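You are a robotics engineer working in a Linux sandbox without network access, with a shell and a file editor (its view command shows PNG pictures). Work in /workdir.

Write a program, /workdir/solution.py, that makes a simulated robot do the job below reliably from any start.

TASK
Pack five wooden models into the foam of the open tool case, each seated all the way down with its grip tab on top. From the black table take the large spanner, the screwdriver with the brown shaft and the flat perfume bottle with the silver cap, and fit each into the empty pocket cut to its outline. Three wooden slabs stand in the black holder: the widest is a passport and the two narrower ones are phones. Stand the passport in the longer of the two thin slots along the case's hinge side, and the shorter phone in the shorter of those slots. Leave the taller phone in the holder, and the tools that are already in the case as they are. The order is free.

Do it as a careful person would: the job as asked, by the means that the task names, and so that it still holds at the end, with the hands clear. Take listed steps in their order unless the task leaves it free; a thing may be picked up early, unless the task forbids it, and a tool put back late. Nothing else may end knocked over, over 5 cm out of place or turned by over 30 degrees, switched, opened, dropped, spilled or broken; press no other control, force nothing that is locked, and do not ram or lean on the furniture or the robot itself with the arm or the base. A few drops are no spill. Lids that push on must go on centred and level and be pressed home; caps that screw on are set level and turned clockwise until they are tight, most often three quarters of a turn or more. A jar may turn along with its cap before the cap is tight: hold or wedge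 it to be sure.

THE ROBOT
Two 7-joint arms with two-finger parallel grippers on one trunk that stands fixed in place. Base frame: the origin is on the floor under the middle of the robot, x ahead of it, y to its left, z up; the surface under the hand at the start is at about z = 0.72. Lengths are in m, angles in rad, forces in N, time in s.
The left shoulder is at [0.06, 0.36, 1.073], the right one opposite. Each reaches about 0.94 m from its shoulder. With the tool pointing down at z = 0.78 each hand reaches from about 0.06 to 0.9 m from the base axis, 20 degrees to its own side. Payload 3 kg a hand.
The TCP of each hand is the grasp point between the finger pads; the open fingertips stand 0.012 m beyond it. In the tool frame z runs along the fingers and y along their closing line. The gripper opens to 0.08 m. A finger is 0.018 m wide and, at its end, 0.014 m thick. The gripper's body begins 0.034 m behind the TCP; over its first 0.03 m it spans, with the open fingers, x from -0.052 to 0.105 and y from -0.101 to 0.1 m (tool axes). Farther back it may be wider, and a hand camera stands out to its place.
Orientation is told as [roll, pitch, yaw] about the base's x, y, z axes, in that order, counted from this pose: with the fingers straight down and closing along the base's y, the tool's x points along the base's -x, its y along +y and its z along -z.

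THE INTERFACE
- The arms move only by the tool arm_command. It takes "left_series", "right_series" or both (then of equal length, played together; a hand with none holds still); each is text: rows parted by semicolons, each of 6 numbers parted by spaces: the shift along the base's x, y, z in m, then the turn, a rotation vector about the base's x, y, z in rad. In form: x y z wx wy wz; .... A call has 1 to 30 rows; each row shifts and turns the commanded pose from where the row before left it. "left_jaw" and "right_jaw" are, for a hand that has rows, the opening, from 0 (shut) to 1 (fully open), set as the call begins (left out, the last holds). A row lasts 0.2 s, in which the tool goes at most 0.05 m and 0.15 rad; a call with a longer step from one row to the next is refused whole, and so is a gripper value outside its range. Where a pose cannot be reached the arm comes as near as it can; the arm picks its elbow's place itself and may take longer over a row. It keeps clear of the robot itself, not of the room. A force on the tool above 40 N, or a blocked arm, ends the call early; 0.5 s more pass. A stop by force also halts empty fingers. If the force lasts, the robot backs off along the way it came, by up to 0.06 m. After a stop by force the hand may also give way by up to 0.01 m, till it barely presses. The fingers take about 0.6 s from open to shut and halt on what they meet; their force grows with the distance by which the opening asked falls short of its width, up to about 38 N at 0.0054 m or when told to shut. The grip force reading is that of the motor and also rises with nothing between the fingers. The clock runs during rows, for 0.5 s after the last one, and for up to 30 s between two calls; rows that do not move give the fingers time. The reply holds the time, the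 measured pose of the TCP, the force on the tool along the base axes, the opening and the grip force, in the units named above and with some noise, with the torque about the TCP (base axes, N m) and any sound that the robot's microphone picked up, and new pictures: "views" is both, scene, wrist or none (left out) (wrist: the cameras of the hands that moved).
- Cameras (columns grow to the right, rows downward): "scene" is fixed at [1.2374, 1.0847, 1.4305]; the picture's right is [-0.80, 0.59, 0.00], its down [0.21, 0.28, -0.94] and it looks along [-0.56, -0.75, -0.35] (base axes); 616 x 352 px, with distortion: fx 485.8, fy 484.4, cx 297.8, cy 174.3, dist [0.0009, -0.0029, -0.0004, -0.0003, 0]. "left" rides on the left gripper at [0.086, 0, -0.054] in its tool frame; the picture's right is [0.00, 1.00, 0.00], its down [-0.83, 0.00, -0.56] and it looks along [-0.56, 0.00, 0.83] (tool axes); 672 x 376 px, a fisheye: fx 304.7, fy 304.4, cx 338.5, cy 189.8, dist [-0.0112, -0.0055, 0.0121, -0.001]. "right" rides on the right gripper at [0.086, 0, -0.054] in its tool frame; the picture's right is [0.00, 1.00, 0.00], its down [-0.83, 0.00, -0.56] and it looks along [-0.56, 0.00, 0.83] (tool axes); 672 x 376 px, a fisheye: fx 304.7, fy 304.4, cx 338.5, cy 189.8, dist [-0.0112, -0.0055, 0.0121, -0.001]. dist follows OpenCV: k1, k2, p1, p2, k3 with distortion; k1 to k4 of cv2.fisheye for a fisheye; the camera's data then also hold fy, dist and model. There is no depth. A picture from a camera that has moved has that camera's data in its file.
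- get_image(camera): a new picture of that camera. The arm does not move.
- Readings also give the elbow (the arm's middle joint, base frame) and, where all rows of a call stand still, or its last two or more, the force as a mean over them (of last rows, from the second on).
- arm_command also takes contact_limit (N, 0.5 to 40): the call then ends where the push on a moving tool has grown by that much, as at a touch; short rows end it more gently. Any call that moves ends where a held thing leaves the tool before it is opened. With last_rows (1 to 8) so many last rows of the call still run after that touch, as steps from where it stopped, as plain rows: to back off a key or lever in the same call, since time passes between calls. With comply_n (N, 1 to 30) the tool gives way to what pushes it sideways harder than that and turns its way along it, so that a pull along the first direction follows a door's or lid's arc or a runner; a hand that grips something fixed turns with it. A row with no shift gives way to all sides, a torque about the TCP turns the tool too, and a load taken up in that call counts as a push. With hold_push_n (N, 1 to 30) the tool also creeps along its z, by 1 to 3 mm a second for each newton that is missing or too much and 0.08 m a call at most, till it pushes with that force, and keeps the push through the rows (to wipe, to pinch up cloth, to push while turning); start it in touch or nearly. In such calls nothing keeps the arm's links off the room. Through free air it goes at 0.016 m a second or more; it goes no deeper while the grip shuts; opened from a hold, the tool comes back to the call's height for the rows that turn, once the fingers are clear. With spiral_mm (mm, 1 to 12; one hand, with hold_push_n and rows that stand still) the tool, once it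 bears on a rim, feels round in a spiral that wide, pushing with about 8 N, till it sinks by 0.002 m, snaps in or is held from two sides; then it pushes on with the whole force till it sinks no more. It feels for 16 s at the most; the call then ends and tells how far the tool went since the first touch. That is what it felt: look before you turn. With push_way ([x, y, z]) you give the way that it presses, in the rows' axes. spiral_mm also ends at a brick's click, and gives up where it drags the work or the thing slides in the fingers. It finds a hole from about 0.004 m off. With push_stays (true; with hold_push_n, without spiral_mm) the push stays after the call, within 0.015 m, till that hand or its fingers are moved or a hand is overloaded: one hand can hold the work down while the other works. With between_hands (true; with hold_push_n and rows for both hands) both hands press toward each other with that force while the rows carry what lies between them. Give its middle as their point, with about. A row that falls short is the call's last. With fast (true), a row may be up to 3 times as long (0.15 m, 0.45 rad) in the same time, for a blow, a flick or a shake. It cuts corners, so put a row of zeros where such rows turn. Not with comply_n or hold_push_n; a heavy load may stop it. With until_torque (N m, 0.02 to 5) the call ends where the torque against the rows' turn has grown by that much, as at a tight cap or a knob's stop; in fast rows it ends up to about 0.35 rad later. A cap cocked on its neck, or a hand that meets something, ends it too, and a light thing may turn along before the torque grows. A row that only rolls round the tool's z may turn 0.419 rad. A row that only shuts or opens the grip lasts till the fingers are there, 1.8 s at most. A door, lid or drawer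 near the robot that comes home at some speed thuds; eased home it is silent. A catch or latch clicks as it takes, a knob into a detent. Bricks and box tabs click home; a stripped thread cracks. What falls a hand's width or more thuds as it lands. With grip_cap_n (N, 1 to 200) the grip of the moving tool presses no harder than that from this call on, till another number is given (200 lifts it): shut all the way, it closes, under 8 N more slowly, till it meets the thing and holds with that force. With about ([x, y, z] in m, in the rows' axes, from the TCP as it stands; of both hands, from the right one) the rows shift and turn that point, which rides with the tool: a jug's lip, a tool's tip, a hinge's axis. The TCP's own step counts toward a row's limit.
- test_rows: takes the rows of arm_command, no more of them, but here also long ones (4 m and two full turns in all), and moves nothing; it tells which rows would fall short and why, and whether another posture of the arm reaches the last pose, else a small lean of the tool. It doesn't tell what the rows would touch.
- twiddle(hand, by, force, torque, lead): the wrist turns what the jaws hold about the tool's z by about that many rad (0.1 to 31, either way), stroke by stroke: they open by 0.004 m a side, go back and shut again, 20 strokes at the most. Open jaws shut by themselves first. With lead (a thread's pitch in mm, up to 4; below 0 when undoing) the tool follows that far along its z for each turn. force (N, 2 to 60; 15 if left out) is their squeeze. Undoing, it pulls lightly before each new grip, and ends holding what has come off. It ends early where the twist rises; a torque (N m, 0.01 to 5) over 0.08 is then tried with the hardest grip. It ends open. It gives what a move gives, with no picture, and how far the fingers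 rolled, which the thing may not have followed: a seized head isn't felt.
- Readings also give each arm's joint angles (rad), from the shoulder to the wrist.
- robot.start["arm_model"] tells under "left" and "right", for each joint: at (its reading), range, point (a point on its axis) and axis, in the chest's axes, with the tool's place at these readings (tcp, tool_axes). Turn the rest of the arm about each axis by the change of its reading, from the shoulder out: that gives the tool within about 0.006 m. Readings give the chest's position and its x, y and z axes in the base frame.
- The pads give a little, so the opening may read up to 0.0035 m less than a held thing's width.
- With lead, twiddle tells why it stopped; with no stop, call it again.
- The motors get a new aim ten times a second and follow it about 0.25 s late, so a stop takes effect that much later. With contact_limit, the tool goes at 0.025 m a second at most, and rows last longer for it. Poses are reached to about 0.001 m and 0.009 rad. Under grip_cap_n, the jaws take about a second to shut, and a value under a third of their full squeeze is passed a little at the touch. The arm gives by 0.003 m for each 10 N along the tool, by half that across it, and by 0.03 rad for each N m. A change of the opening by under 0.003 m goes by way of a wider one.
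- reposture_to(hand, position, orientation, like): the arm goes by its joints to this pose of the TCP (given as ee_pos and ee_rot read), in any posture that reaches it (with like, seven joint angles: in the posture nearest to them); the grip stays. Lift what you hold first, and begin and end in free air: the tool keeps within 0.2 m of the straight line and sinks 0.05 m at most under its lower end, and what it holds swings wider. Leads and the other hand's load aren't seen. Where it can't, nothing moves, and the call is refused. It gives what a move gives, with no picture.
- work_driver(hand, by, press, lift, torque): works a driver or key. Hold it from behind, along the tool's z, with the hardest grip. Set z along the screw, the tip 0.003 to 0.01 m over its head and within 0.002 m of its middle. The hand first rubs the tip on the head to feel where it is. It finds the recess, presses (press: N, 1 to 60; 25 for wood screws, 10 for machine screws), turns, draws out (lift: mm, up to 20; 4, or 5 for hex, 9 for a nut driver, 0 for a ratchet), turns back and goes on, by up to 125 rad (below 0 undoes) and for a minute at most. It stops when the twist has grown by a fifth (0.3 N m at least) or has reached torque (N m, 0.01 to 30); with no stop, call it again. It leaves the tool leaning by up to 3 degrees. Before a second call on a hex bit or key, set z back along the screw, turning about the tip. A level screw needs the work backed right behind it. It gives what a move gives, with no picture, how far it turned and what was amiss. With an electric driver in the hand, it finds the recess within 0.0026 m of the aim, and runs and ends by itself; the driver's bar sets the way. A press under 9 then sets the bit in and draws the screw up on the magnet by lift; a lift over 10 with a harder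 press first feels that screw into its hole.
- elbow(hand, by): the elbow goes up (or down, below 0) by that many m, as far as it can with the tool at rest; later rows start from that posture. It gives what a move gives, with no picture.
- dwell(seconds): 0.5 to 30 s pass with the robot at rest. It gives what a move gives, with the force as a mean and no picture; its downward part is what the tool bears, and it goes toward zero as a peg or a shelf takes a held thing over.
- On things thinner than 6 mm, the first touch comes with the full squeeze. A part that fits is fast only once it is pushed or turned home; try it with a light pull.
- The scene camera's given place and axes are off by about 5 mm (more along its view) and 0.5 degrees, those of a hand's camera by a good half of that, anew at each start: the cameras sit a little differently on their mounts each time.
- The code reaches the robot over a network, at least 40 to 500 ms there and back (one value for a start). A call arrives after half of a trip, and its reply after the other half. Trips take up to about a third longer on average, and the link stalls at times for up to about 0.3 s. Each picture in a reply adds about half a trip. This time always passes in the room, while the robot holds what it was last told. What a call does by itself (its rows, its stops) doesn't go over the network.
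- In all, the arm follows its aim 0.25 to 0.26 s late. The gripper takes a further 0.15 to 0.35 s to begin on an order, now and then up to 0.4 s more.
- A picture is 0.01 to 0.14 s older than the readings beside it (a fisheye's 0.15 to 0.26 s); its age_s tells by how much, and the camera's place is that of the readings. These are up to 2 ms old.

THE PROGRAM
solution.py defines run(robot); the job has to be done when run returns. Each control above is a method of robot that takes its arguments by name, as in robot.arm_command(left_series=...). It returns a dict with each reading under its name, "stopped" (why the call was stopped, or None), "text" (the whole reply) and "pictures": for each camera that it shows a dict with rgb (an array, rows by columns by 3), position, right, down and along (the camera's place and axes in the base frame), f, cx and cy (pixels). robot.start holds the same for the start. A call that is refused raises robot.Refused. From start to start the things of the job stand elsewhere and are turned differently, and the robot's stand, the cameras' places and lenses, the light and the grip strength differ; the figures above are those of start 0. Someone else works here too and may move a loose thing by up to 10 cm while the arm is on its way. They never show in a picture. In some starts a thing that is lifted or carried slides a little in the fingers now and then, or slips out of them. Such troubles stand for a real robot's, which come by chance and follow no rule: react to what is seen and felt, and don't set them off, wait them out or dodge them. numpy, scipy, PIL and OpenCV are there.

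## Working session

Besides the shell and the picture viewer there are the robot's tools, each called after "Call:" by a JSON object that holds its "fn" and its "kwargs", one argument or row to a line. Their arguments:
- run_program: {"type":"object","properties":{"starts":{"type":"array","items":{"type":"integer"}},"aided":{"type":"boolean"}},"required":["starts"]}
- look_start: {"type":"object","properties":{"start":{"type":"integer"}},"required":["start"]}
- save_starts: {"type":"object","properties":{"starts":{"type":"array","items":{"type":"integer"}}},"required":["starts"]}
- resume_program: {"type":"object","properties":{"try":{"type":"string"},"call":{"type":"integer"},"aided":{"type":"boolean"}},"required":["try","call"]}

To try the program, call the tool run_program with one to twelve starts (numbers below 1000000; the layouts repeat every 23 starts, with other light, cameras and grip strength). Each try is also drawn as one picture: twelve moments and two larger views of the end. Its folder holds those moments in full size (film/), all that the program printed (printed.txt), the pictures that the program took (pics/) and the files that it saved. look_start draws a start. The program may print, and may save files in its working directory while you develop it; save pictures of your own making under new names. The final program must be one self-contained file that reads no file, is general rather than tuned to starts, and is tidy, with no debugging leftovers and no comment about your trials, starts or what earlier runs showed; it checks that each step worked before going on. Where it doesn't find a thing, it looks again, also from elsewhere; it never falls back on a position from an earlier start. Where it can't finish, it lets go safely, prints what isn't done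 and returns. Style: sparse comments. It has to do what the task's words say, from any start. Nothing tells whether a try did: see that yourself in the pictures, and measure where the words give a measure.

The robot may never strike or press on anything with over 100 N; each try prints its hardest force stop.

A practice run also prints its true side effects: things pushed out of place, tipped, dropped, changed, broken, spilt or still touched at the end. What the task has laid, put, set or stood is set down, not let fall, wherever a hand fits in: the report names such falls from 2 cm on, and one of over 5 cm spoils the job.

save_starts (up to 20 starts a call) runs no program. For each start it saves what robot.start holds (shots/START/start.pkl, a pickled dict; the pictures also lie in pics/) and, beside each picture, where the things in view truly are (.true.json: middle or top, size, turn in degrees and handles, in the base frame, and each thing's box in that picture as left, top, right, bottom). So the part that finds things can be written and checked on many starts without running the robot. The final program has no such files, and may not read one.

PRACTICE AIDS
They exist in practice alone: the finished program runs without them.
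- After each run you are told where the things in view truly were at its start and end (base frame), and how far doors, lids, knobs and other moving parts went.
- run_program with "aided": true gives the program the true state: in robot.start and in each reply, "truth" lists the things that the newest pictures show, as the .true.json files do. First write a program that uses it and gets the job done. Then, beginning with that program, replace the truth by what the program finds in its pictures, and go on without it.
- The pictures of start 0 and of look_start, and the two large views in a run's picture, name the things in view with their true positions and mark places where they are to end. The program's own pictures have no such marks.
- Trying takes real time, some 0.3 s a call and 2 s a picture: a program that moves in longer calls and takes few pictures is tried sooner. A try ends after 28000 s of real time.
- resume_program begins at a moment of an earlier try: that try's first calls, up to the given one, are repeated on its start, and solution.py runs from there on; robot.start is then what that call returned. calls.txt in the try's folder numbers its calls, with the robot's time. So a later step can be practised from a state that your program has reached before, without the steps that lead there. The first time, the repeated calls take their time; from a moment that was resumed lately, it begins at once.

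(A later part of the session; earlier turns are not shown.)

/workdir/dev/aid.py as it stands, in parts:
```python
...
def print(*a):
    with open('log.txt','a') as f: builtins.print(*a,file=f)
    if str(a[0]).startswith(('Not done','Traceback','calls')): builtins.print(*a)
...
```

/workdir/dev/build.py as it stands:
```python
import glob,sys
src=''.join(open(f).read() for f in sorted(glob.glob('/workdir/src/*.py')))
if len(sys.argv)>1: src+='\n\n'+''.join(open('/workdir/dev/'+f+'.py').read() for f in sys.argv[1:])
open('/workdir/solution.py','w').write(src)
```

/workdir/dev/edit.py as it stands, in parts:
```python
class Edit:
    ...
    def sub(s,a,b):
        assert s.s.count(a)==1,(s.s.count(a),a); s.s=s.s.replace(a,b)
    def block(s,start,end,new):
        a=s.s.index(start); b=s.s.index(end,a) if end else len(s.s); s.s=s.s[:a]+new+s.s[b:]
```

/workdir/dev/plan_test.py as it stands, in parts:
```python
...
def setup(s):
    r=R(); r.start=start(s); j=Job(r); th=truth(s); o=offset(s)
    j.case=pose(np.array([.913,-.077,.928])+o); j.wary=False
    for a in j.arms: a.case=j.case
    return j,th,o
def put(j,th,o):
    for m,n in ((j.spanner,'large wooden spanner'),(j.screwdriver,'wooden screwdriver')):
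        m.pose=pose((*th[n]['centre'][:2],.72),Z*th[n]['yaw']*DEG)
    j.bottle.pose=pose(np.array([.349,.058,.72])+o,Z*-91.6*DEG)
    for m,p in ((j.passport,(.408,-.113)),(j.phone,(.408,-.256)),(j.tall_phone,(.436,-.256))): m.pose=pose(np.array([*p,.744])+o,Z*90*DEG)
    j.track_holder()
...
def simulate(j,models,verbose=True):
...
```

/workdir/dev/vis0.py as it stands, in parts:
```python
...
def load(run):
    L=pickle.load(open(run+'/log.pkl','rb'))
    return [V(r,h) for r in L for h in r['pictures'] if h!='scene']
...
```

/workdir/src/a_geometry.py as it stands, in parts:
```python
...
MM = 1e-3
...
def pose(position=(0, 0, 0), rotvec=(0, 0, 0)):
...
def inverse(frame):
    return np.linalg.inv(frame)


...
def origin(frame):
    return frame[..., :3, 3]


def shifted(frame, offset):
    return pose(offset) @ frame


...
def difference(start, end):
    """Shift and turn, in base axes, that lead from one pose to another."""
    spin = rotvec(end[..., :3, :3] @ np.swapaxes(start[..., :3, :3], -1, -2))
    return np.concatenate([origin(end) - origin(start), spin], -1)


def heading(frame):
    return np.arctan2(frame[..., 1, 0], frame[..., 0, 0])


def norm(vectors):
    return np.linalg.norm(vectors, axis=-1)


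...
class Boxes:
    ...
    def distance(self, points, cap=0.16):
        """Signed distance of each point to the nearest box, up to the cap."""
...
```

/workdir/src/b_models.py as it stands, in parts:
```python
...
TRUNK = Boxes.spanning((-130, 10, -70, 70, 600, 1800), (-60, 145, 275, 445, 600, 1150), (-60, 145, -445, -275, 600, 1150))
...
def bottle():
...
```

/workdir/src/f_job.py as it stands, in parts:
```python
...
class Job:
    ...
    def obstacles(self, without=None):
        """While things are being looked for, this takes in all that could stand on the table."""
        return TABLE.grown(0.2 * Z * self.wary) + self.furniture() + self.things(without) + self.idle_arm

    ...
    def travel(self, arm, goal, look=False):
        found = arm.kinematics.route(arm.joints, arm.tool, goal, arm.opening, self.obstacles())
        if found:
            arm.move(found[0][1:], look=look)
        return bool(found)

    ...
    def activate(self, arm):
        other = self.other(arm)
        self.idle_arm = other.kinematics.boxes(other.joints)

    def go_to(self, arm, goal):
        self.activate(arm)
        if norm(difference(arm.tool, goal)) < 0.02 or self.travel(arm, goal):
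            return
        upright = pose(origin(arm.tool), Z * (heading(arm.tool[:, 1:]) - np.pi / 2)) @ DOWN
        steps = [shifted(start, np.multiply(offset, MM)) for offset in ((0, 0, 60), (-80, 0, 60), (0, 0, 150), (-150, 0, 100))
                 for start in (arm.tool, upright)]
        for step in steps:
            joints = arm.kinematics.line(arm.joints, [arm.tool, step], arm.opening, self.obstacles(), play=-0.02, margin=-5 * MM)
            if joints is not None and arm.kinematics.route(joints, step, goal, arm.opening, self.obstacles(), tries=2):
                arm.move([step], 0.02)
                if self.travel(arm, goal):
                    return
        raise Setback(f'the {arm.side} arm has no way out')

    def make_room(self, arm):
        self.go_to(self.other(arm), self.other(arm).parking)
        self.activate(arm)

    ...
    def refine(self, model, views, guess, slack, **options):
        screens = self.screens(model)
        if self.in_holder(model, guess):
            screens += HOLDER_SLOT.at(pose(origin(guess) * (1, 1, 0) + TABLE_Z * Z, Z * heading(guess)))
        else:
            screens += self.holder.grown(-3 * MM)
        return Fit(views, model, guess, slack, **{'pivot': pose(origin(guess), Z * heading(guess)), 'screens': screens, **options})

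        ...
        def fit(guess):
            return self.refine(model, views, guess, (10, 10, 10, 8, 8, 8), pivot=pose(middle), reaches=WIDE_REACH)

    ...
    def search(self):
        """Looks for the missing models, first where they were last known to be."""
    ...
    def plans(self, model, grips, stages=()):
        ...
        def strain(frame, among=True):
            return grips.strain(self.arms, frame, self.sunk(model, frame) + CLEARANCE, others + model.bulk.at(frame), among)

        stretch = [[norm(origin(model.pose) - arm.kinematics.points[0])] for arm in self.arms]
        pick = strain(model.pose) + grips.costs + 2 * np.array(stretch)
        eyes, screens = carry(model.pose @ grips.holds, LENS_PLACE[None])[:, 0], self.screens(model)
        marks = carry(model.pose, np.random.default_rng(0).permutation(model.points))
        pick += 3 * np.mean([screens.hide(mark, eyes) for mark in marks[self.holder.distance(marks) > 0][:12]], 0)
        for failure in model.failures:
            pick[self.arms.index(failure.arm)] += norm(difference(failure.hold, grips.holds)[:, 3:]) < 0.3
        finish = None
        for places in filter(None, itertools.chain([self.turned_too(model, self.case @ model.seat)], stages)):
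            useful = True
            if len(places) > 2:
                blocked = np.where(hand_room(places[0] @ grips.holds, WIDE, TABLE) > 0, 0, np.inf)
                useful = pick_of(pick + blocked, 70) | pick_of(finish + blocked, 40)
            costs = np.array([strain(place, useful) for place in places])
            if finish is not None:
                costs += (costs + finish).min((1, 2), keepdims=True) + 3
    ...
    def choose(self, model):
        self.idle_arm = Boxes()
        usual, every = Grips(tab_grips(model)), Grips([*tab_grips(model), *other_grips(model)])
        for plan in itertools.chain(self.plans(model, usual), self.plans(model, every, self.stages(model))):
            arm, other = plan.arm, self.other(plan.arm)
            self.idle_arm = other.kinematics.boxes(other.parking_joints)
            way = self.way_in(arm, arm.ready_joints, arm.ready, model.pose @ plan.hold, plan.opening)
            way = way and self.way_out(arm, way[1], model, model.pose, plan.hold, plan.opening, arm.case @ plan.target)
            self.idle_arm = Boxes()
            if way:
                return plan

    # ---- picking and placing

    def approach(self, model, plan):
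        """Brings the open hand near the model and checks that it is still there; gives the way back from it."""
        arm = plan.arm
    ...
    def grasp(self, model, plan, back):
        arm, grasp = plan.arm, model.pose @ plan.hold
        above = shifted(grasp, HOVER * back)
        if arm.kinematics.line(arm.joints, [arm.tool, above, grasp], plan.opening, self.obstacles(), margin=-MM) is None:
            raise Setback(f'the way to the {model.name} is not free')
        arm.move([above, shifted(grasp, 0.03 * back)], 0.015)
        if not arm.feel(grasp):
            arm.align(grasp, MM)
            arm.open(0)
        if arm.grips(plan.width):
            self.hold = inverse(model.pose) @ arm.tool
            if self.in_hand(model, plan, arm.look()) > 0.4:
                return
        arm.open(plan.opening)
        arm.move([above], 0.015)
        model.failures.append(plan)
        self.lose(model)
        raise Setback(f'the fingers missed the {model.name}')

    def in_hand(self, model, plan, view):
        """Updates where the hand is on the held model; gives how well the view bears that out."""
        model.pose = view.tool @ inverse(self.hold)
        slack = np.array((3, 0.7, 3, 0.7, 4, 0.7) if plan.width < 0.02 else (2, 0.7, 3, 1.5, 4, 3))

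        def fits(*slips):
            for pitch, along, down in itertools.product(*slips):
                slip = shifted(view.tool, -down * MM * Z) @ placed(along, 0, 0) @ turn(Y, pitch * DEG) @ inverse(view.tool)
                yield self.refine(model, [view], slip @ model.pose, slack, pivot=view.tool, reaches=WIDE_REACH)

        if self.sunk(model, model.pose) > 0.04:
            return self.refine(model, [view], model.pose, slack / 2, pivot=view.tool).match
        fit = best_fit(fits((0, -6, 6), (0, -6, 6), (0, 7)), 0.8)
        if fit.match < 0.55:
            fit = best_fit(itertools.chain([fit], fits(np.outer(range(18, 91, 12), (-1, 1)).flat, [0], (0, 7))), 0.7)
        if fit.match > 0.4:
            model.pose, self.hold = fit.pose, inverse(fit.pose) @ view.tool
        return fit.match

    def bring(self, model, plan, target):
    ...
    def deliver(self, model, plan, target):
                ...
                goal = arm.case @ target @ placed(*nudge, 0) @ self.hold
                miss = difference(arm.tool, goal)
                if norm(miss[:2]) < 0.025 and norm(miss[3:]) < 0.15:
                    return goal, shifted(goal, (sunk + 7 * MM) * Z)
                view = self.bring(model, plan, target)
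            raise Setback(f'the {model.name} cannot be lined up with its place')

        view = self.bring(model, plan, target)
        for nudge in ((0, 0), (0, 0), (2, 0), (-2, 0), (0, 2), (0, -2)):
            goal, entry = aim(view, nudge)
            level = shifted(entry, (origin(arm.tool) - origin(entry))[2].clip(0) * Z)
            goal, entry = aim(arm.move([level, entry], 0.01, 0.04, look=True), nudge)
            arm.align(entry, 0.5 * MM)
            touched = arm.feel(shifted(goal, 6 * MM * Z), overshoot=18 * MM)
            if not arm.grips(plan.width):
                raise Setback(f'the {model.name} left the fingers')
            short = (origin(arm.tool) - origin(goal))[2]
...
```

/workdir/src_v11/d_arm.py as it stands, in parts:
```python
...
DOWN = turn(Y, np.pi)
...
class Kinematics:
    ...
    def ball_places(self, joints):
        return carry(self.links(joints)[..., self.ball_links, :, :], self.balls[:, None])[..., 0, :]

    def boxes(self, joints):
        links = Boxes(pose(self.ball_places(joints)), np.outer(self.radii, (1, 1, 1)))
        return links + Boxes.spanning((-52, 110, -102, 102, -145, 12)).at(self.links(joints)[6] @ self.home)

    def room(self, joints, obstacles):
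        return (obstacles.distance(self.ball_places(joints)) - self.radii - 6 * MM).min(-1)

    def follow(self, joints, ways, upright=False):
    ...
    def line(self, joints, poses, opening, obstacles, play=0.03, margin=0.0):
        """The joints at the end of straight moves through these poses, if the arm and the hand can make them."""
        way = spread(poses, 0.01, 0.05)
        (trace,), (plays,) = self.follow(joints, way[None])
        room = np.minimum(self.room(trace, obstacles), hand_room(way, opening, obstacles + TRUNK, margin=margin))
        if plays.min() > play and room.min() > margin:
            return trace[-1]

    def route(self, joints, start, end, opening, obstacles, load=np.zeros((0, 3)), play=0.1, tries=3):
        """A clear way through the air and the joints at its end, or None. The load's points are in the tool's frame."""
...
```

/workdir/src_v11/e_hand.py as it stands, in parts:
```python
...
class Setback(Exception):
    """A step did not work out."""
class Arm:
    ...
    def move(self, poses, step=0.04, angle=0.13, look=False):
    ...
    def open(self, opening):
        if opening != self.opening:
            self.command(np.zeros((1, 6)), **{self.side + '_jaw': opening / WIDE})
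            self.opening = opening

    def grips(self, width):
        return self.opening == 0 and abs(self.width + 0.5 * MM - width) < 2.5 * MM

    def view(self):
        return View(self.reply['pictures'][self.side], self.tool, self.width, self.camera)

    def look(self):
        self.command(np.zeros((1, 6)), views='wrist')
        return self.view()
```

```bash
cd /workdir/dev && cat > t28.py <<'EOF'
from lib import *
L=pickle.load(open('/workdir/runs/012_start8/log.pkl','rb'))
for r in L:
    c=r.get('call',0)
    if 140<c<156 or c>295: print(c,r['left_ee_pos'],np.round(r['left_ee_rot'],2),r['left_joint angles'],r['left_elbow'])
print(L[0]['arm_model']['left']['range'])
print([r['text'][:600] for r in L if r.get('call') in (148,149)])
EOF
python t28.py; for s in 2 7; do echo == $s; grep -hE "STOP|SOUND|PLAN|shut" ../runs/007_start$s/*.txt | sed 's/the commanded pose.*the \[/[/' | cut -c1-150; done
```

```text
142 [0.3338, 0.129, 0.796] [ 0.   -0.35 -1.57] [1.782, 0.323, -0.949, 2.735, 1.724, 0.48, -2.353] [0.0961, 0.2023, 1.3577]
146 [0.3355, 0.1283, 0.7364] [ 0.   -0.35 -1.58] [1.658, 0.597, -0.798, 2.642, 1.967, 0.658, -2.513] [0.1011, 0.1312, 1.3018]
147 [0.3367, 0.1293, 0.9911] [-0.01 -0.35 -1.58] [0.925, -0.59, -0.351, 2.908, 0.169, 0.606, -1.096] [0.0163, 0.4662, 1.3799]
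148 [0.3426, -0.1897, 0.9724] [ 0.02  1.11 -3.  ] [1.299, 0.372, 0.049, 2.005, -1.321, 1.182, -0.831] [0.1077, 0.1747, 1.3385]
149 [0.3439, -0.1902, 1.0935] [ 0.02  1.1  -3.  ] [1.278, 0.188, 0.08, 1.969, -1.23, 1.253, -1.054] [0.0933, 0.2264, 1.3692]
150 [0.3349, 0.1268, 0.7608] [ 0.02 -0.36 -1.59] [0.194, 0.412, 0.553, 2.574, 2.028, 0.063, -2.927] [0.2389, 0.2794, 1.3313]
151 [0.3348, 0.1278, 0.7427] [ 0.   -0.35 -1.58] [0.251, 0.468, 0.476, 2.538, 2.084, 0.08, -2.993] [0.2514, 0.2719, 1.3235]
298 [0.347, -0.2156, 0.9335] [-0.01  1.41 -3.13] [1.395, 0.567, 0.002, 1.934, -1.595, 1.349, -0.651] [0.1023, 0.1258, 1.2949]
299 [0.3474, -0.2122, 0.92] [-0.01  1.41 -3.13] [1.393, 0.59, 0.002, 1.937, -1.602, 1.349, -0.627] [0.1025, 0.119, 1.2912]
304 [0.3456, -0.2118, 0.9027] [-0.02  1.41 -3.14] [1.391, 0.625, 0.007, 1.925, -1.606, 1.354, -0.602] [0.1038, 0.1115, 1.2811]
[[-2.86234, 2.86234], [-1.72788, 1.72788], [-2.86234, 2.86234], [0.10472, 3.03687], [-2.86234, 2.86234], [-0.57596, 3.12414], [-3.64774, 2.07694]]
['clock: 490.8\nleft_ee_pos: [0.3426, -0.1897, 0.9724]\nleft_ee_rot: [0.019, 1.107, -3.002]\nleft_force: [-0.1, 0.0, -0.8]\nleft_ft_torque: [-0.03, 0.02, -0.02]\nleft_width: 0.0706\nleft_finger_force: 32.8\nleft_joint angles: [1.299, 0.372, 0.049, 2.005, -1.321, 1.182, -0.831]\nleft_elbow: [0.1077, 0.1747, 1.3385]\nleft hand out of reach, approached as far as the arm can: row 18 (row 18: the arm would meet the other arm; short by 0.005 m and 0.035 rad)\nright_ee_pos: [0.3314, -0.5616, 1.2209]\nright_ee_rot: [0.004, 0.004, 0.0]\nright_force: [0.2, 0.1, 0.3]\nright_ft_torque: [0.05, 0.02, 0.03]\nright_width: 0.', 'clock: 494.3\nleft_ee_pos: [0.3439, -0.1902, 1.0935]\nleft_ee_rot: [0.021, 1.105, -3.0]\nleft_force: [0.4, -0.5, -1.0]\nleft_mean force: [-0.07, -0.29, -0.41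]\nleft_ft_torque: [0.0, 0.0, -0.02]\nleft_width: 0.0706\nleft_finger_force: 32.5\nleft_joint angles: [1.278, 0.188, 0.08, 1.969, -1.23, 1.253, -1.054]\nleft_elbow: [0.0933, 0.2264, 1.3692]\nright_ee_pos: [0.3313, -0.5617, 1.2209]\nright_ee_rot: [0.004, 0.002, 0.0]\nright_force: [0.4, 0.3, 0.5]\nright_mean force: [0.07, 0.05, -0.38]\nright_ft_torque: [-0.01, 0.02, -0.02]\nright_width: 0.031\nright_finger_force: 0.1\nright_joint angles: [0.164, -0.843, -0.5']
== 2
PLAN 28 perfume bottle right side yaw 180 tilt 20 (-205.8 -77.1 -24.0|0.0 0.0 -90.0) t 139.8 cpu 3
   shut 36 0.0067 20.8 [-0.2, 0.2, 0.5]
   STOP 39 stopped in row 9 (right hand): the held thing left the tool; [0.3304, 0.5605, 1.2203] [0.5079, -0.0221, 1.0583]
   SOUND 39 ['heard: thud']
PLAN 42 perfume bottle right side yaw 180 tilt 20 (-205.8 -77.1 -24.0|0.0 0.0 -90.0) t 190.1 cpu 3
   shut 50 0.0068 20.7 [0.4, 0.3, 0.2]
   SOUND 52 ['heard: thud, thud']
   STOP 53 stopped in row 3 (right hand): the held thing left the tool; [0.3314, 0.5591, 1.2203] [0.4455, 0.0455, 1.0204]
PLAN 54 perfume bottle right side yaw 180 tilt 20 (-205.8 -77.1 -24.0|0.0 0.0 -90.0) t 218.2 cpu 3
PLAN 60 perfume bottle right side yaw 180 tilt 20 (-205.8 -77.1 -24.0|0.0 0.0 -90.0) t 244.0 cpu 3
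   shut 67 0.0067 21.2 [-0.5, 1.3, 1.5]
   STOP 106 stopped in row 27 (right hand): the held thing left the tool; the commanded pose is now th [0.3309, 0.5606, 1.22] [0.3913, 0.1026, 0.9108]
   SOUND 106 ['heard: thud']
PLAN 107 passport right side yaw 0 tilt 5 (-198.2 -151.5 -85.0|0.0 0.0 180.0) t 345.2 cpu 3
   shut 114 0.0066 21.4 [-0.2, 0.0, 0.9]
PLAN 124 short phone left ENDS yaw 270 tilt -20 (-504.8 -37.5 -184.4|-0.0 0.0 90.3) t 386.7 cpu 4
   shut 133 0.0416 21.0 [-0.4, 0.3, 0.2]
   STOP 141 stopped in row 12 (left hand): the held thing left the tool; [0.4075, -0.1149, 0.9162] [0.3313, -0.558, 1.2207]
PLAN 146 short phone right side yaw 0 tilt 10 (-91.9 -150.9 -110.0|0.0 0.0 180.0) t 449.7 cpu 3
   shut 152 0.0068 20.9 [0.1, -0.7, -1.1]
PLAN 162 screwdriver left side yaw 0 tilt -0 (-470.0 380.0 -208.0|0.0 0.0 -150.0) t 493.8 cpu 10
   shut 170 0.0069 21.0 [0.6, 0.6, -0.9]
PLAN 180 screwdriver left side yaw 0 tilt 20 (-137.0 131.3 -30.0|0.0 0.0 180.0) t 546.1 cpu 2
   shut 186 0.0068 21.1 [0.2, 0.1, 1.4]
PLAN 196 large spanner right side yaw 180 tilt 15 (-124.4 58.9 -16.0|0.0 0.0 0.6) t 587.7 cpu 3
   shut 203 0.0068 20.9 [0.4, -0.1, -0.2]
PLAN 213 large spanner right side yaw 0 tilt -15 (-124.4 58.9 -16.0|0.0 0.0 0.6) t 633.1 cpu 2
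   shut 218 0.0067 21.2 [0.0, -0.4, 0.2]
PLAN 229 perfume bottle right side yaw 180 tilt 20 (-205.8 -77.1 -24.0|0.0 0.0 -90.0) t 674.3 cpu 3
PLAN 244 perfume bottle right side yaw 180 tilt 20 (-205.8 -77.1 -24.0|0.0 0.0 -90.0) t 735.6 cpu 2
   shut 250 0.0067 21.2 [-0.6, -0.4, 0.3]
== 7grep: ../runs/007_start7/*.txt: No such file or directory
```

```bash
cd /workdir/dev && cat > t29.py <<'EOF'
from lib import *
L=pickle.load(open('/workdir/runs/012_start8/log.pkl','rb'))
class R: pass
r=R(); r.start=L[0]; j=Job(r)
K=j.left.kinematics
print(j.right.kinematics.points)
for r in L:
    if r.get('call',0) in (148,149,298,304):
        q=np.array(r['left_joint angles']); P=K.ball_places(q)
        print(r['call'],r['right_joint angles'],r['right_elbow'])
        print(np.c_[P,K.radii,TRUNK.distance(P)-K.radii, j.right.kinematics.boxes(np.array(r['right_joint angles'])).distance(P)-K.radii][8:].round(3).tolist())
EOF
python t29.py; grep -h "out of reach" -o ../runs/0*/calls.txt | wc -l; python - <<'EOF'
import pickle,glob,re,collections
for f in sorted(glob.glob('/workdir/runs/01[12]*/log.pkl')):
    for r in pickle.load(open(f,'rb')):
        m=re.search(r'out of reach.*',r.get('text',''))
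        if m: print(f[14:27],r['call'],m[0][45:160])
EOF
```

```text
[[ 0.06 -0.36  1.07]
 [ 0.06 -0.36  1.07]
 [-0.13 -0.39  1.32]
 [-0.07 -0.37  1.37]
 [ 0.32 -0.29  1.37]
 [ 0.32 -0.29  1.37]
 [ 0.4  -0.27  1.26]]
148 [0.164, -0.843, -0.522, 2.3, -0.379, 1.614, -0.216] [-0.1196, -0.4325, 1.3374]
[[0.167, -0.047, 1.274, 0.056, 0.101, 0.104], [0.189, -0.102, 1.262, 0.042, 0.118, 0.118], [0.198, -0.132, 1.243, 0.04, 0.12, 0.12], [0.206, -0.162, 1.217, 0.042, 0.103, 0.118], [0.209, -0.193, 1.171, 0.055, 0.051, 0.105], [0.177, -0.144, 1.118, 0.055, 0.08, 0.105], [0.193, -0.169, 1.144, 0.055, 0.062, 0.105], [0.2, -0.207, 1.044, 0.05, 0.037, 0.11], [0.173, -0.21, 1.058, 0.05, 0.021, 0.11], [0.147, -0.213, 1.071, 0.05, 0.012, 0.098], [0.122, -0.216, 1.084, 0.05, 0.009, 0.076]]
149 [0.164, -0.843, -0.522, 2.3, -0.379, 1.614, -0.216] [-0.1196, -0.4325, 1.3374]
[[0.157, -0.004, 1.355, 0.056, 0.091, 0.104], [0.181, -0.06, 1.355, 0.042, 0.118, 0.118], [0.192, -0.093, 1.344, 0.04, 0.12, 0.12], [0.201, -0.128, 1.325, 0.042, 0.118, 0.118], [0.206, -0.168, 1.287, 0.055, 0.105, 0.105], [0.17, -0.133, 1.225, 0.055, 0.105, 0.105], [0.188, -0.151, 1.256, 0.055, 0.105, 0.105], [0.201, -0.207, 1.165, 0.05, 0.04, 0.11], [0.175, -0.21, 1.179, 0.05, 0.027, 0.11], [0.148, -0.214, 1.192, 0.05, 0.025, 0.098], [0.123, -0.216, 1.205, 0.05, 0.03, 0.077]]
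298 [0.274, -0.902, -0.572, 2.3, -0.438, 1.655, -0.143] [-0.1257, -0.4578, 1.3239]
[[0.139, -0.093, 1.205, 0.056, 0.075, 0.104], [0.148, -0.15, 1.186, 0.042, 0.088, 0.118], [0.153, -0.178, 1.164, 0.04, 0.058, 0.12], [0.157, -0.206, 1.135, 0.042, 0.028, 0.118], [0.162, -0.23, 1.085, 0.055, -0.007, 0.104], [0.153, -0.167, 1.037, 0.055, 0.053, 0.105], [0.157, -0.199, 1.061, 0.055, 0.022, 0.105], [0.189, -0.219, 0.96, 0.05, 0.021, 0.11], [0.159, -0.22, 0.965, 0.05, 0.007, 0.11], [0.13, -0.221, 0.97, 0.05, 0.004, 0.11], [0.102, -0.221, 0.974, 0.05, 0.004, 0.11]]
304 [0.274, -0.902, -0.572, 2.3, -0.438, 1.655, -0.143] [-0.1257, -0.4578, 1.3239]
[[0.14, -0.1, 1.18, 0.056, 0.077, 0.104], [0.149, -0.157, 1.158, 0.042, 0.077, 0.118], [0.153, -0.184, 1.135, 0.04, 0.051, 0.12], [0.157, -0.21, 1.104, 0.042, 0.024, 0.118], [0.161, -0.232, 1.053, 0.055, -0.009, 0.105], [0.152, -0.166, 1.008, 0.055, 0.054, 0.105], [0.157, -0.199, 1.031, 0.055, 0.022, 0.105], [0.188, -0.215, 0.929, 0.05, 0.024, 0.11], [0.158, -0.216, 0.934, 0.05, 0.011, 0.11], [0.129, -0.217, 0.939, 0.05, 0.008, 0.11], [0.101, -0.217, 0.943, 0.05, 0.008, 0.11]]
0
012_start8/lo 148 n: row 18 (row 18: the arm would meet the other arm; short by 0.005 m and 0.035 rad)
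012_start8/lo 167 n: row 17 (row 17: the arm would meet the other arm; short by 0.014 m and 0.087 rad)
```

```bash
cd /workdir && python - <<'EOF'
import sys; sys.path.insert(0,'dev')
from edit import Edit
with Edit('src/d_arm.py') as e:
    e.sub("""        return (obstacles.distance(self.ball_places(joints)) - self.radii - 6 * MM).min(-1)
""","""        places = self.ball_places(joints)
        gaps = obstacles.distance(places)
        gaps[..., 8:] = np.minimum(gaps[..., 8:], TRUNK.distance(places[..., 8:, :]) - 8 * MM)
        return (gaps - self.radii - 6 * MM).min(-1)
""")
with Edit('src/f_job.py') as e:
    e.block("    def go_to(self, arm, goal):","    def make_room(self, arm):","""    def go_to(self, arm, goal):
        \"\"\"Takes the empty hand to a pose, if need be after a short step that frees it.\"\"\"
        self.activate(arm)
        with contextlib.suppress(Setback):
            if norm(difference(arm.tool, goal)) < 0.02 or self.travel(arm, goal):
                return
        for offset, upright in itertools.product(((0, 0, 60), (-80, 0, 60), (80, 0, 60), (0, 0, 150), (-150, 0, 100)), (0, 1)):
            start = pose(origin(arm.tool), Z * (heading(arm.tool[:, 1:]) - np.pi / 2)) @ DOWN if upright else arm.tool
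            step = shifted(start, np.multiply(offset, MM))
            joints = arm.kinematics.line(arm.joints, [arm.tool, step], arm.opening, self.obstacles(), play=-0.02, margin=-5 * MM)
            if joints is not None and arm.kinematics.route(joints, step, goal, arm.opening, self.obstacles(), tries=2):
                with contextlib.suppress(Setback):
                    arm.move([step], 0.02)
                    if self.travel(arm, goal):
                        return
        raise Setback(f'the {arm.side} arm has no way out')

""")
    e.sub("""        for failure in model.failures:
            pick[self.arms.index(failure.arm)] += norm(difference(failure.hold, grips.holds)[:, 3:]) < 0.3
""","""        failed = np.zeros(pick.shape)
        for failure in model.failures:
            failed[self.arms.index(failure.arm)] += norm(difference(failure.hold, grips.holds)[:, 3:]) < 0.3
        pick += np.where(failed < 2, failed, np.inf)
""")
    e.sub("""            if way:
                return plan
""","""            if way:
                return plan
        if model.failures:
            model.failures = []
            return self.choose(model)
""")
    e.sub("if self.in_hand(model, plan, arm.look()) > 0.4:","if self.in_hand(model, plan, arm.look()):")
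    e.sub("""; gives how well the view bears that out.""","""; tells whether the view agrees that it is held.""")
    e.sub("""            return self.refine(model, [view], model.pose, slack / 2, pivot=view.tool).match
""","""            fit = self.refine(model, [view], model.pose, slack / 2, pivot=view.tool)
            return fit.match > 0.4 or fit.count < 25
""")
    e.sub("""inverse(fit.pose) @ view.tool
        return fit.match
""","""inverse(fit.pose) @ view.tool
        return fit.match > 0.4 or fit.count < 25
""")
    e.sub("((0, 0), (0, 0), (2, 0), (-2, 0), (0, 2), (0, -2))","((0, 0), (0, 0), (0, 2), (0, -2), (2, 0), (-2, 0))")
EOF
export OMP_NUM_THREADS=1; cd dev; cat plan_test.py | tail -25
```

```text
    for m,p in ((j.passport,(.408,-.113)),(j.phone,(.408,-.256)),(j.tall_phone,(.436,-.256))): m.pose=pose(np.array([*p,.744])+o,Z*90*DEG)
    j.track_holder()
def describe(plan,m):
    z=plan.hold[:3,2]; return '%s %s yaw %.0f tilt %.0f at %s -> %s'%(plan.arm.side,'w%.0f'%(plan.width*1e3),(heading(plan.hold[:,1:])/DEG-90)%360,np.arcsin(plan.hold[2,0])/DEG,np.round((origin(plan.hold)-Z*m.height)*1e3),'seat' if np.allclose(origin(plan.target),origin(m.seat)) else 'STAGE '+show(plan.target))
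def simulate(j,models,verbose=True):
    for m in models:
        for k in range(3):
            t=time.time()
            try:
                plan=j.choose(m)
                if plan is None: raise Setback('no plan')
                a=plan.arm; j.make_room(a); j.go_to(a,a.ready)
            except Setback as e: print('  FAIL',m.name,e,round(time.time()-t,1)); break
            a.joints=a.ready_joints; way=j.way_in(a,a.joints,a.tool,m.pose@plan.hold,plan.opening)[0]
            a.opening=plan.opening; a.move([*way,m.pose@plan.hold]); q0=a.joints
            w=j.way_out(a,a.joints,m,m.pose,plan.hold,plan.opening,a.case@plan.target)
            if not w: print('  FAIL way out'); break
            a.move([*w[0],*w[1][1:],a.case@plan.target@plan.hold]); ex=origin(w[0][-1])-origin(m.pose@plan.hold); m.pose=a.case@plan.target; q1=a.joints
            a.move([shifted(a.tool,.045*Z)])
            if verbose: print('  ',m.name[-8:],describe(plan,m),'exit',np.round(ex*1e3),'q3,4: %.2f %.2f'%(q1[2],q1[3]),'%.2f %.2f'%(q0[2],q0[3]),round(time.time()-t,1),flush=True)
            if j.packed(m): break
if __name__=='__main__':
  for s in map(int,sys.argv[1:]):
    j,th,o=setup(s); print('== start',s,o*1e3); t=time.time()
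    put(j,th,o); simulate(j,j.to_pack)
```

```bash
cd /workdir/dev && export OMP_NUM_THREADS=1; (python plan_test.py 0 1 2 3 4 5 6 7 8 9 10 11 > /tmp/p1.txt 2>&1 &); python plan_test.py 12 13 14 15 16 17 18 19 20 21 22 > /tmp/p2.txt 2>&1; sleep 45; cat /tmp/p1.txt /tmp/p2.txt | awk '/^==/{printf "\n%s: ",$3; next} /FAIL/{printf "%s | ",$0; next} {s=($0~/STAGE/)?"*":""; for(i=1;i<=NF;i++) if($i~/^(left|right)$/){printf "%s%s%s t%s | ",s,substr($i,1,1),$(i+1),$(i+5)}}'
```

```text
Still running in the background as job /tmp/bash_jobs.1000/4bc4cbd9ae37 (pid 5510).
```

```bash
cat /tmp/bash_jobs.1000/4bc4cbd9ae37/stdout; ps aux | grep plan_test | wc -l
```

```text
0: rw7 t20 | rw7 t5 | *lw41 t-20 | rw7 t10 | lw7 t35 | lw7 t20 | 
1: rw7 t20 | rw7 t20 | *lw41 t-20 | rw7 t20 | lw7 t35 | rw56 t-0 | 
2: rw7 t20 | rw7 t5 | *lw41 t-20 | rw7 t10 | lw51 t45 | rw7 t-15 | 
3: lw7 t-15 | rw7 t5 | *lw41 t-20 | rw7 t5 | rw7 t35 | lw7 t-10 | 
4: rw7 t20 | rw7 t20 | *lw41 t-20 | rw7 t20 | rw7 t10 | rw56 t-10 | 
5: rw7 t20 | rw7 t5 | *lw41 t-20 | rw7 t10 | rw7 t30 | rw7 t-5 | 
6: rw7 t20 | rw7 t5 | *lw41 t-20 | rw7 t10 | lw7 t25 | rw7 t5 | 
7: rw7 t20 | rw7 t5 | *lw41 t-20 | rw7 t10 | lw7 t35 | rw7 t-5 | 
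8: rw7 t20 | rw7 t20 | *lw41 t-20 | rw7 t20 | rw7 t10 | rw7 t10 | 
9: rw7 t20 | rw7 t5 | *lw41 t-20 | rw7 t10 | lw7 t30 | *lw64 t-0 | rw7 t5 | 
10: rw7 t20 | rw7 t5 | *lw41 t-20 | rw7 t10 | rw7 t25 | rw56 t-5 | 
11: rw7 t20 | rw7 t5 | *rw41 t-15 | rw7 t20 | lw7 t45 | rw7 t15 | 
12: rw7 t20 | rw7 t20 | *lw41 t-20 | rw7 t20 | rw7 t25 | *lw67 t10 | rw7 t-0 | 
13: rw7 t20 | rw7 t20 | *lw41 t-20 | rw7 t20 | lw7 t25 | *rw67 t-0 | rw7 t-0 | 
14: rw7 t20 | rw7 t5 | *rw41 t-15 | rw7 t20 | lw7 t45 | *lw7 t20 | rw7 t-15 | 
15: rw7 t20 | rw7 t5 | *rw41 t-15 | rw7 t20 | lw7 t35 | lw7 t30 | 
16: rw7 t20 | rw7 t20 | *lw41 t-20 | rw7 t20 | lw7 t25 | rw7 t-0 | 
17: rw7 t20 | rw7 t20 | *lw41 t-20 | rw7 t20 | lw7 t25 | rw7 t-0 | 
18: rw7 t20 | rw7 t5 | *lw41 t-20 | rw7 t10 | rw7 t30 | lw56 t45 | 
19: lw7 t-15 | rw7 t5 | *lw41 t-20 | rw7 t5 | lw7 t10 | lw7 t-10 | 
20: rw7 t20 | rw7 t5 | *lw41 t-20 | rw7 t5 | lw7 t10 | rw56 t40 | 
21: rw7 t20 | rw7 t10 | *lw41 t-20 | rw7 t10 | lw7 t15 | lw7 t25 | 
22: rw7 t20 | rw7 t5 | *lw41 t-20 | rw7 t10 | lw7 t30 | rw56 t-0 | 1
```

```bash
cd /workdir/dev && export OMP_NUM_THREADS=1; cat > t30.py <<'EOF'
from plan_test import *
for s in map(int,sys.argv[1:]):
    j,th,o=setup(s); print('== start',s,o*1e3)
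    put(j,th,o); j.bottle.pose=j.case@j.bottle.seat
    simulate(j,[j.phone,j.passport])
EOF
python - <<'EOF'
from vis0 import offset
import collections
d=collections.defaultdict(list)
for s in range(23): d[tuple((offset(s)*1e3).round())].append(s)
print([(tuple(map(int,k)),v) for k,v in d.items()])
EOF
(python t30.py 0 1 3 4 > /tmp/p1.txt 2>&1 &); python t30.py 5 7 11 14 15; sleep 5; cat /tmp/p1.txt
```

```text
[((0, 0, 0), [0, 2]), ((-50, -100, 0), [1, 4, 8, 12, 13, 16, 17]), ((-50, 0, 0), [3, 19, 20]), ((0, -50, 0), [5, 6, 9, 18, 22]), ((0, -100, 0), [7, 10]), ((50, -100, 0), [11, 14]), ((50, 0, 0), [15]), ((-50, -50, 0), [21])]
== start 5 [  0. -50.   0.]
  FAIL short phone no plan 8.3
   passport right w7 yaw 0 tilt 5 at [ 0.  0. -5.] -> seat exit [  0.   0. 229.] q3,4: -0.44 1.80 -0.14 2.69 4.9
== start 7 [   0. -100.    0.]
   rt phone right w41 yaw 90 tilt 5 at [0. 1. 1.] -> seat exit [  0.   0. 229.] q3,4: -0.22 1.12 -1.05 2.89 6.3
   passport right w7 yaw 0 tilt 5 at [ 0.  0. -5.] -> seat exit [  0.   0. 229.] q3,4: -0.55 1.82 -0.23 2.77 4.5
== start 11 [  50. -100.    0.]
  FAIL short phone no plan 7.5
   passport right w7 yaw 0 tilt 5 at [ 0.  0. -5.] -> seat exit [  0.   0. 229.] q3,4: -0.39 1.59 -0.23 2.63 5.3
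== start 14 [  50. -100.    0.]
  FAIL short phone no plan 7.6
   passport right w7 yaw 0 tilt 5 at [ 0.  0. -5.] -> seat exit [  0.   0. 229.] q3,4: -0.39 1.59 -0.23 2.63 4.6
== start 15 [50.  0.  0.]
  FAIL short phone no plan 8.4
   passport right w7 yaw 0 tilt 5 at [ 0.  0. -5.] -> seat exit [  0.   0. 229.] q3,4: -0.20 1.53 -0.06 2.47 4.4
== start 0 [0. 0. 0.]
  FAIL short phone no plan 18.1
   passport right w7 yaw 0 tilt 5 at [ 0.  0. -5.] -> seat exit [  0.   0. 229.] q3,4: -0.33 1.77 -0.05 2.60 4.3
== start 1 [ -50. -100.    0.]
  FAIL short phone no plan 7.0
   passport right w7 yaw 0 tilt 20 at [ 2.  0. -3.] -> seat exit [  0.   0. 229.] q3,4: -0.28 1.58 -0.04 2.79 4.7
== start 3 [-50.   0.   0.]
  FAIL short phone no plan 6.7
   passport right w7 yaw 0 tilt 5 at [ 0.  0. -5.] -> seat exit [  0.   0. 229.] q3,4: -0.47 1.98 -0.02 2.73 5.5
== start 4 [ -50. -100.    0.]
  FAIL short phone no plan 8.2
   passport right w7 yaw 0 tilt 20 at [ 2.  0. -3.] -> seat exit [  0.   0. 229.] q3,4: -0.28 1.58 -0.04 2.80 5.5
```

```bash
cd /workdir && export OMP_NUM_THREADS=1 && python dev/mock.py 5 0 1 | tail -3 && python dev/build.py aid && rm -rf src_v13 && cp -r src src_v13 && df -h . | tail -1 && du -sh runs
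```

```text
PLAN ewdriver right w7 yaw 0 tilt 30 at [-59.   0.  -3.] -> seat t220 cpu3
PLAN  spanner right w7 yaw 0 tilt -5 at [-0.  0. -5.] -> seat t258 cpu3
END [5, 0, 1] [1, 1, 1, 1, 1] calls 102 clock 296 slips 0 hits 0 cpu 56
/dev/vda        252G  4.9G   77G   6% /
3.2G	runs
```

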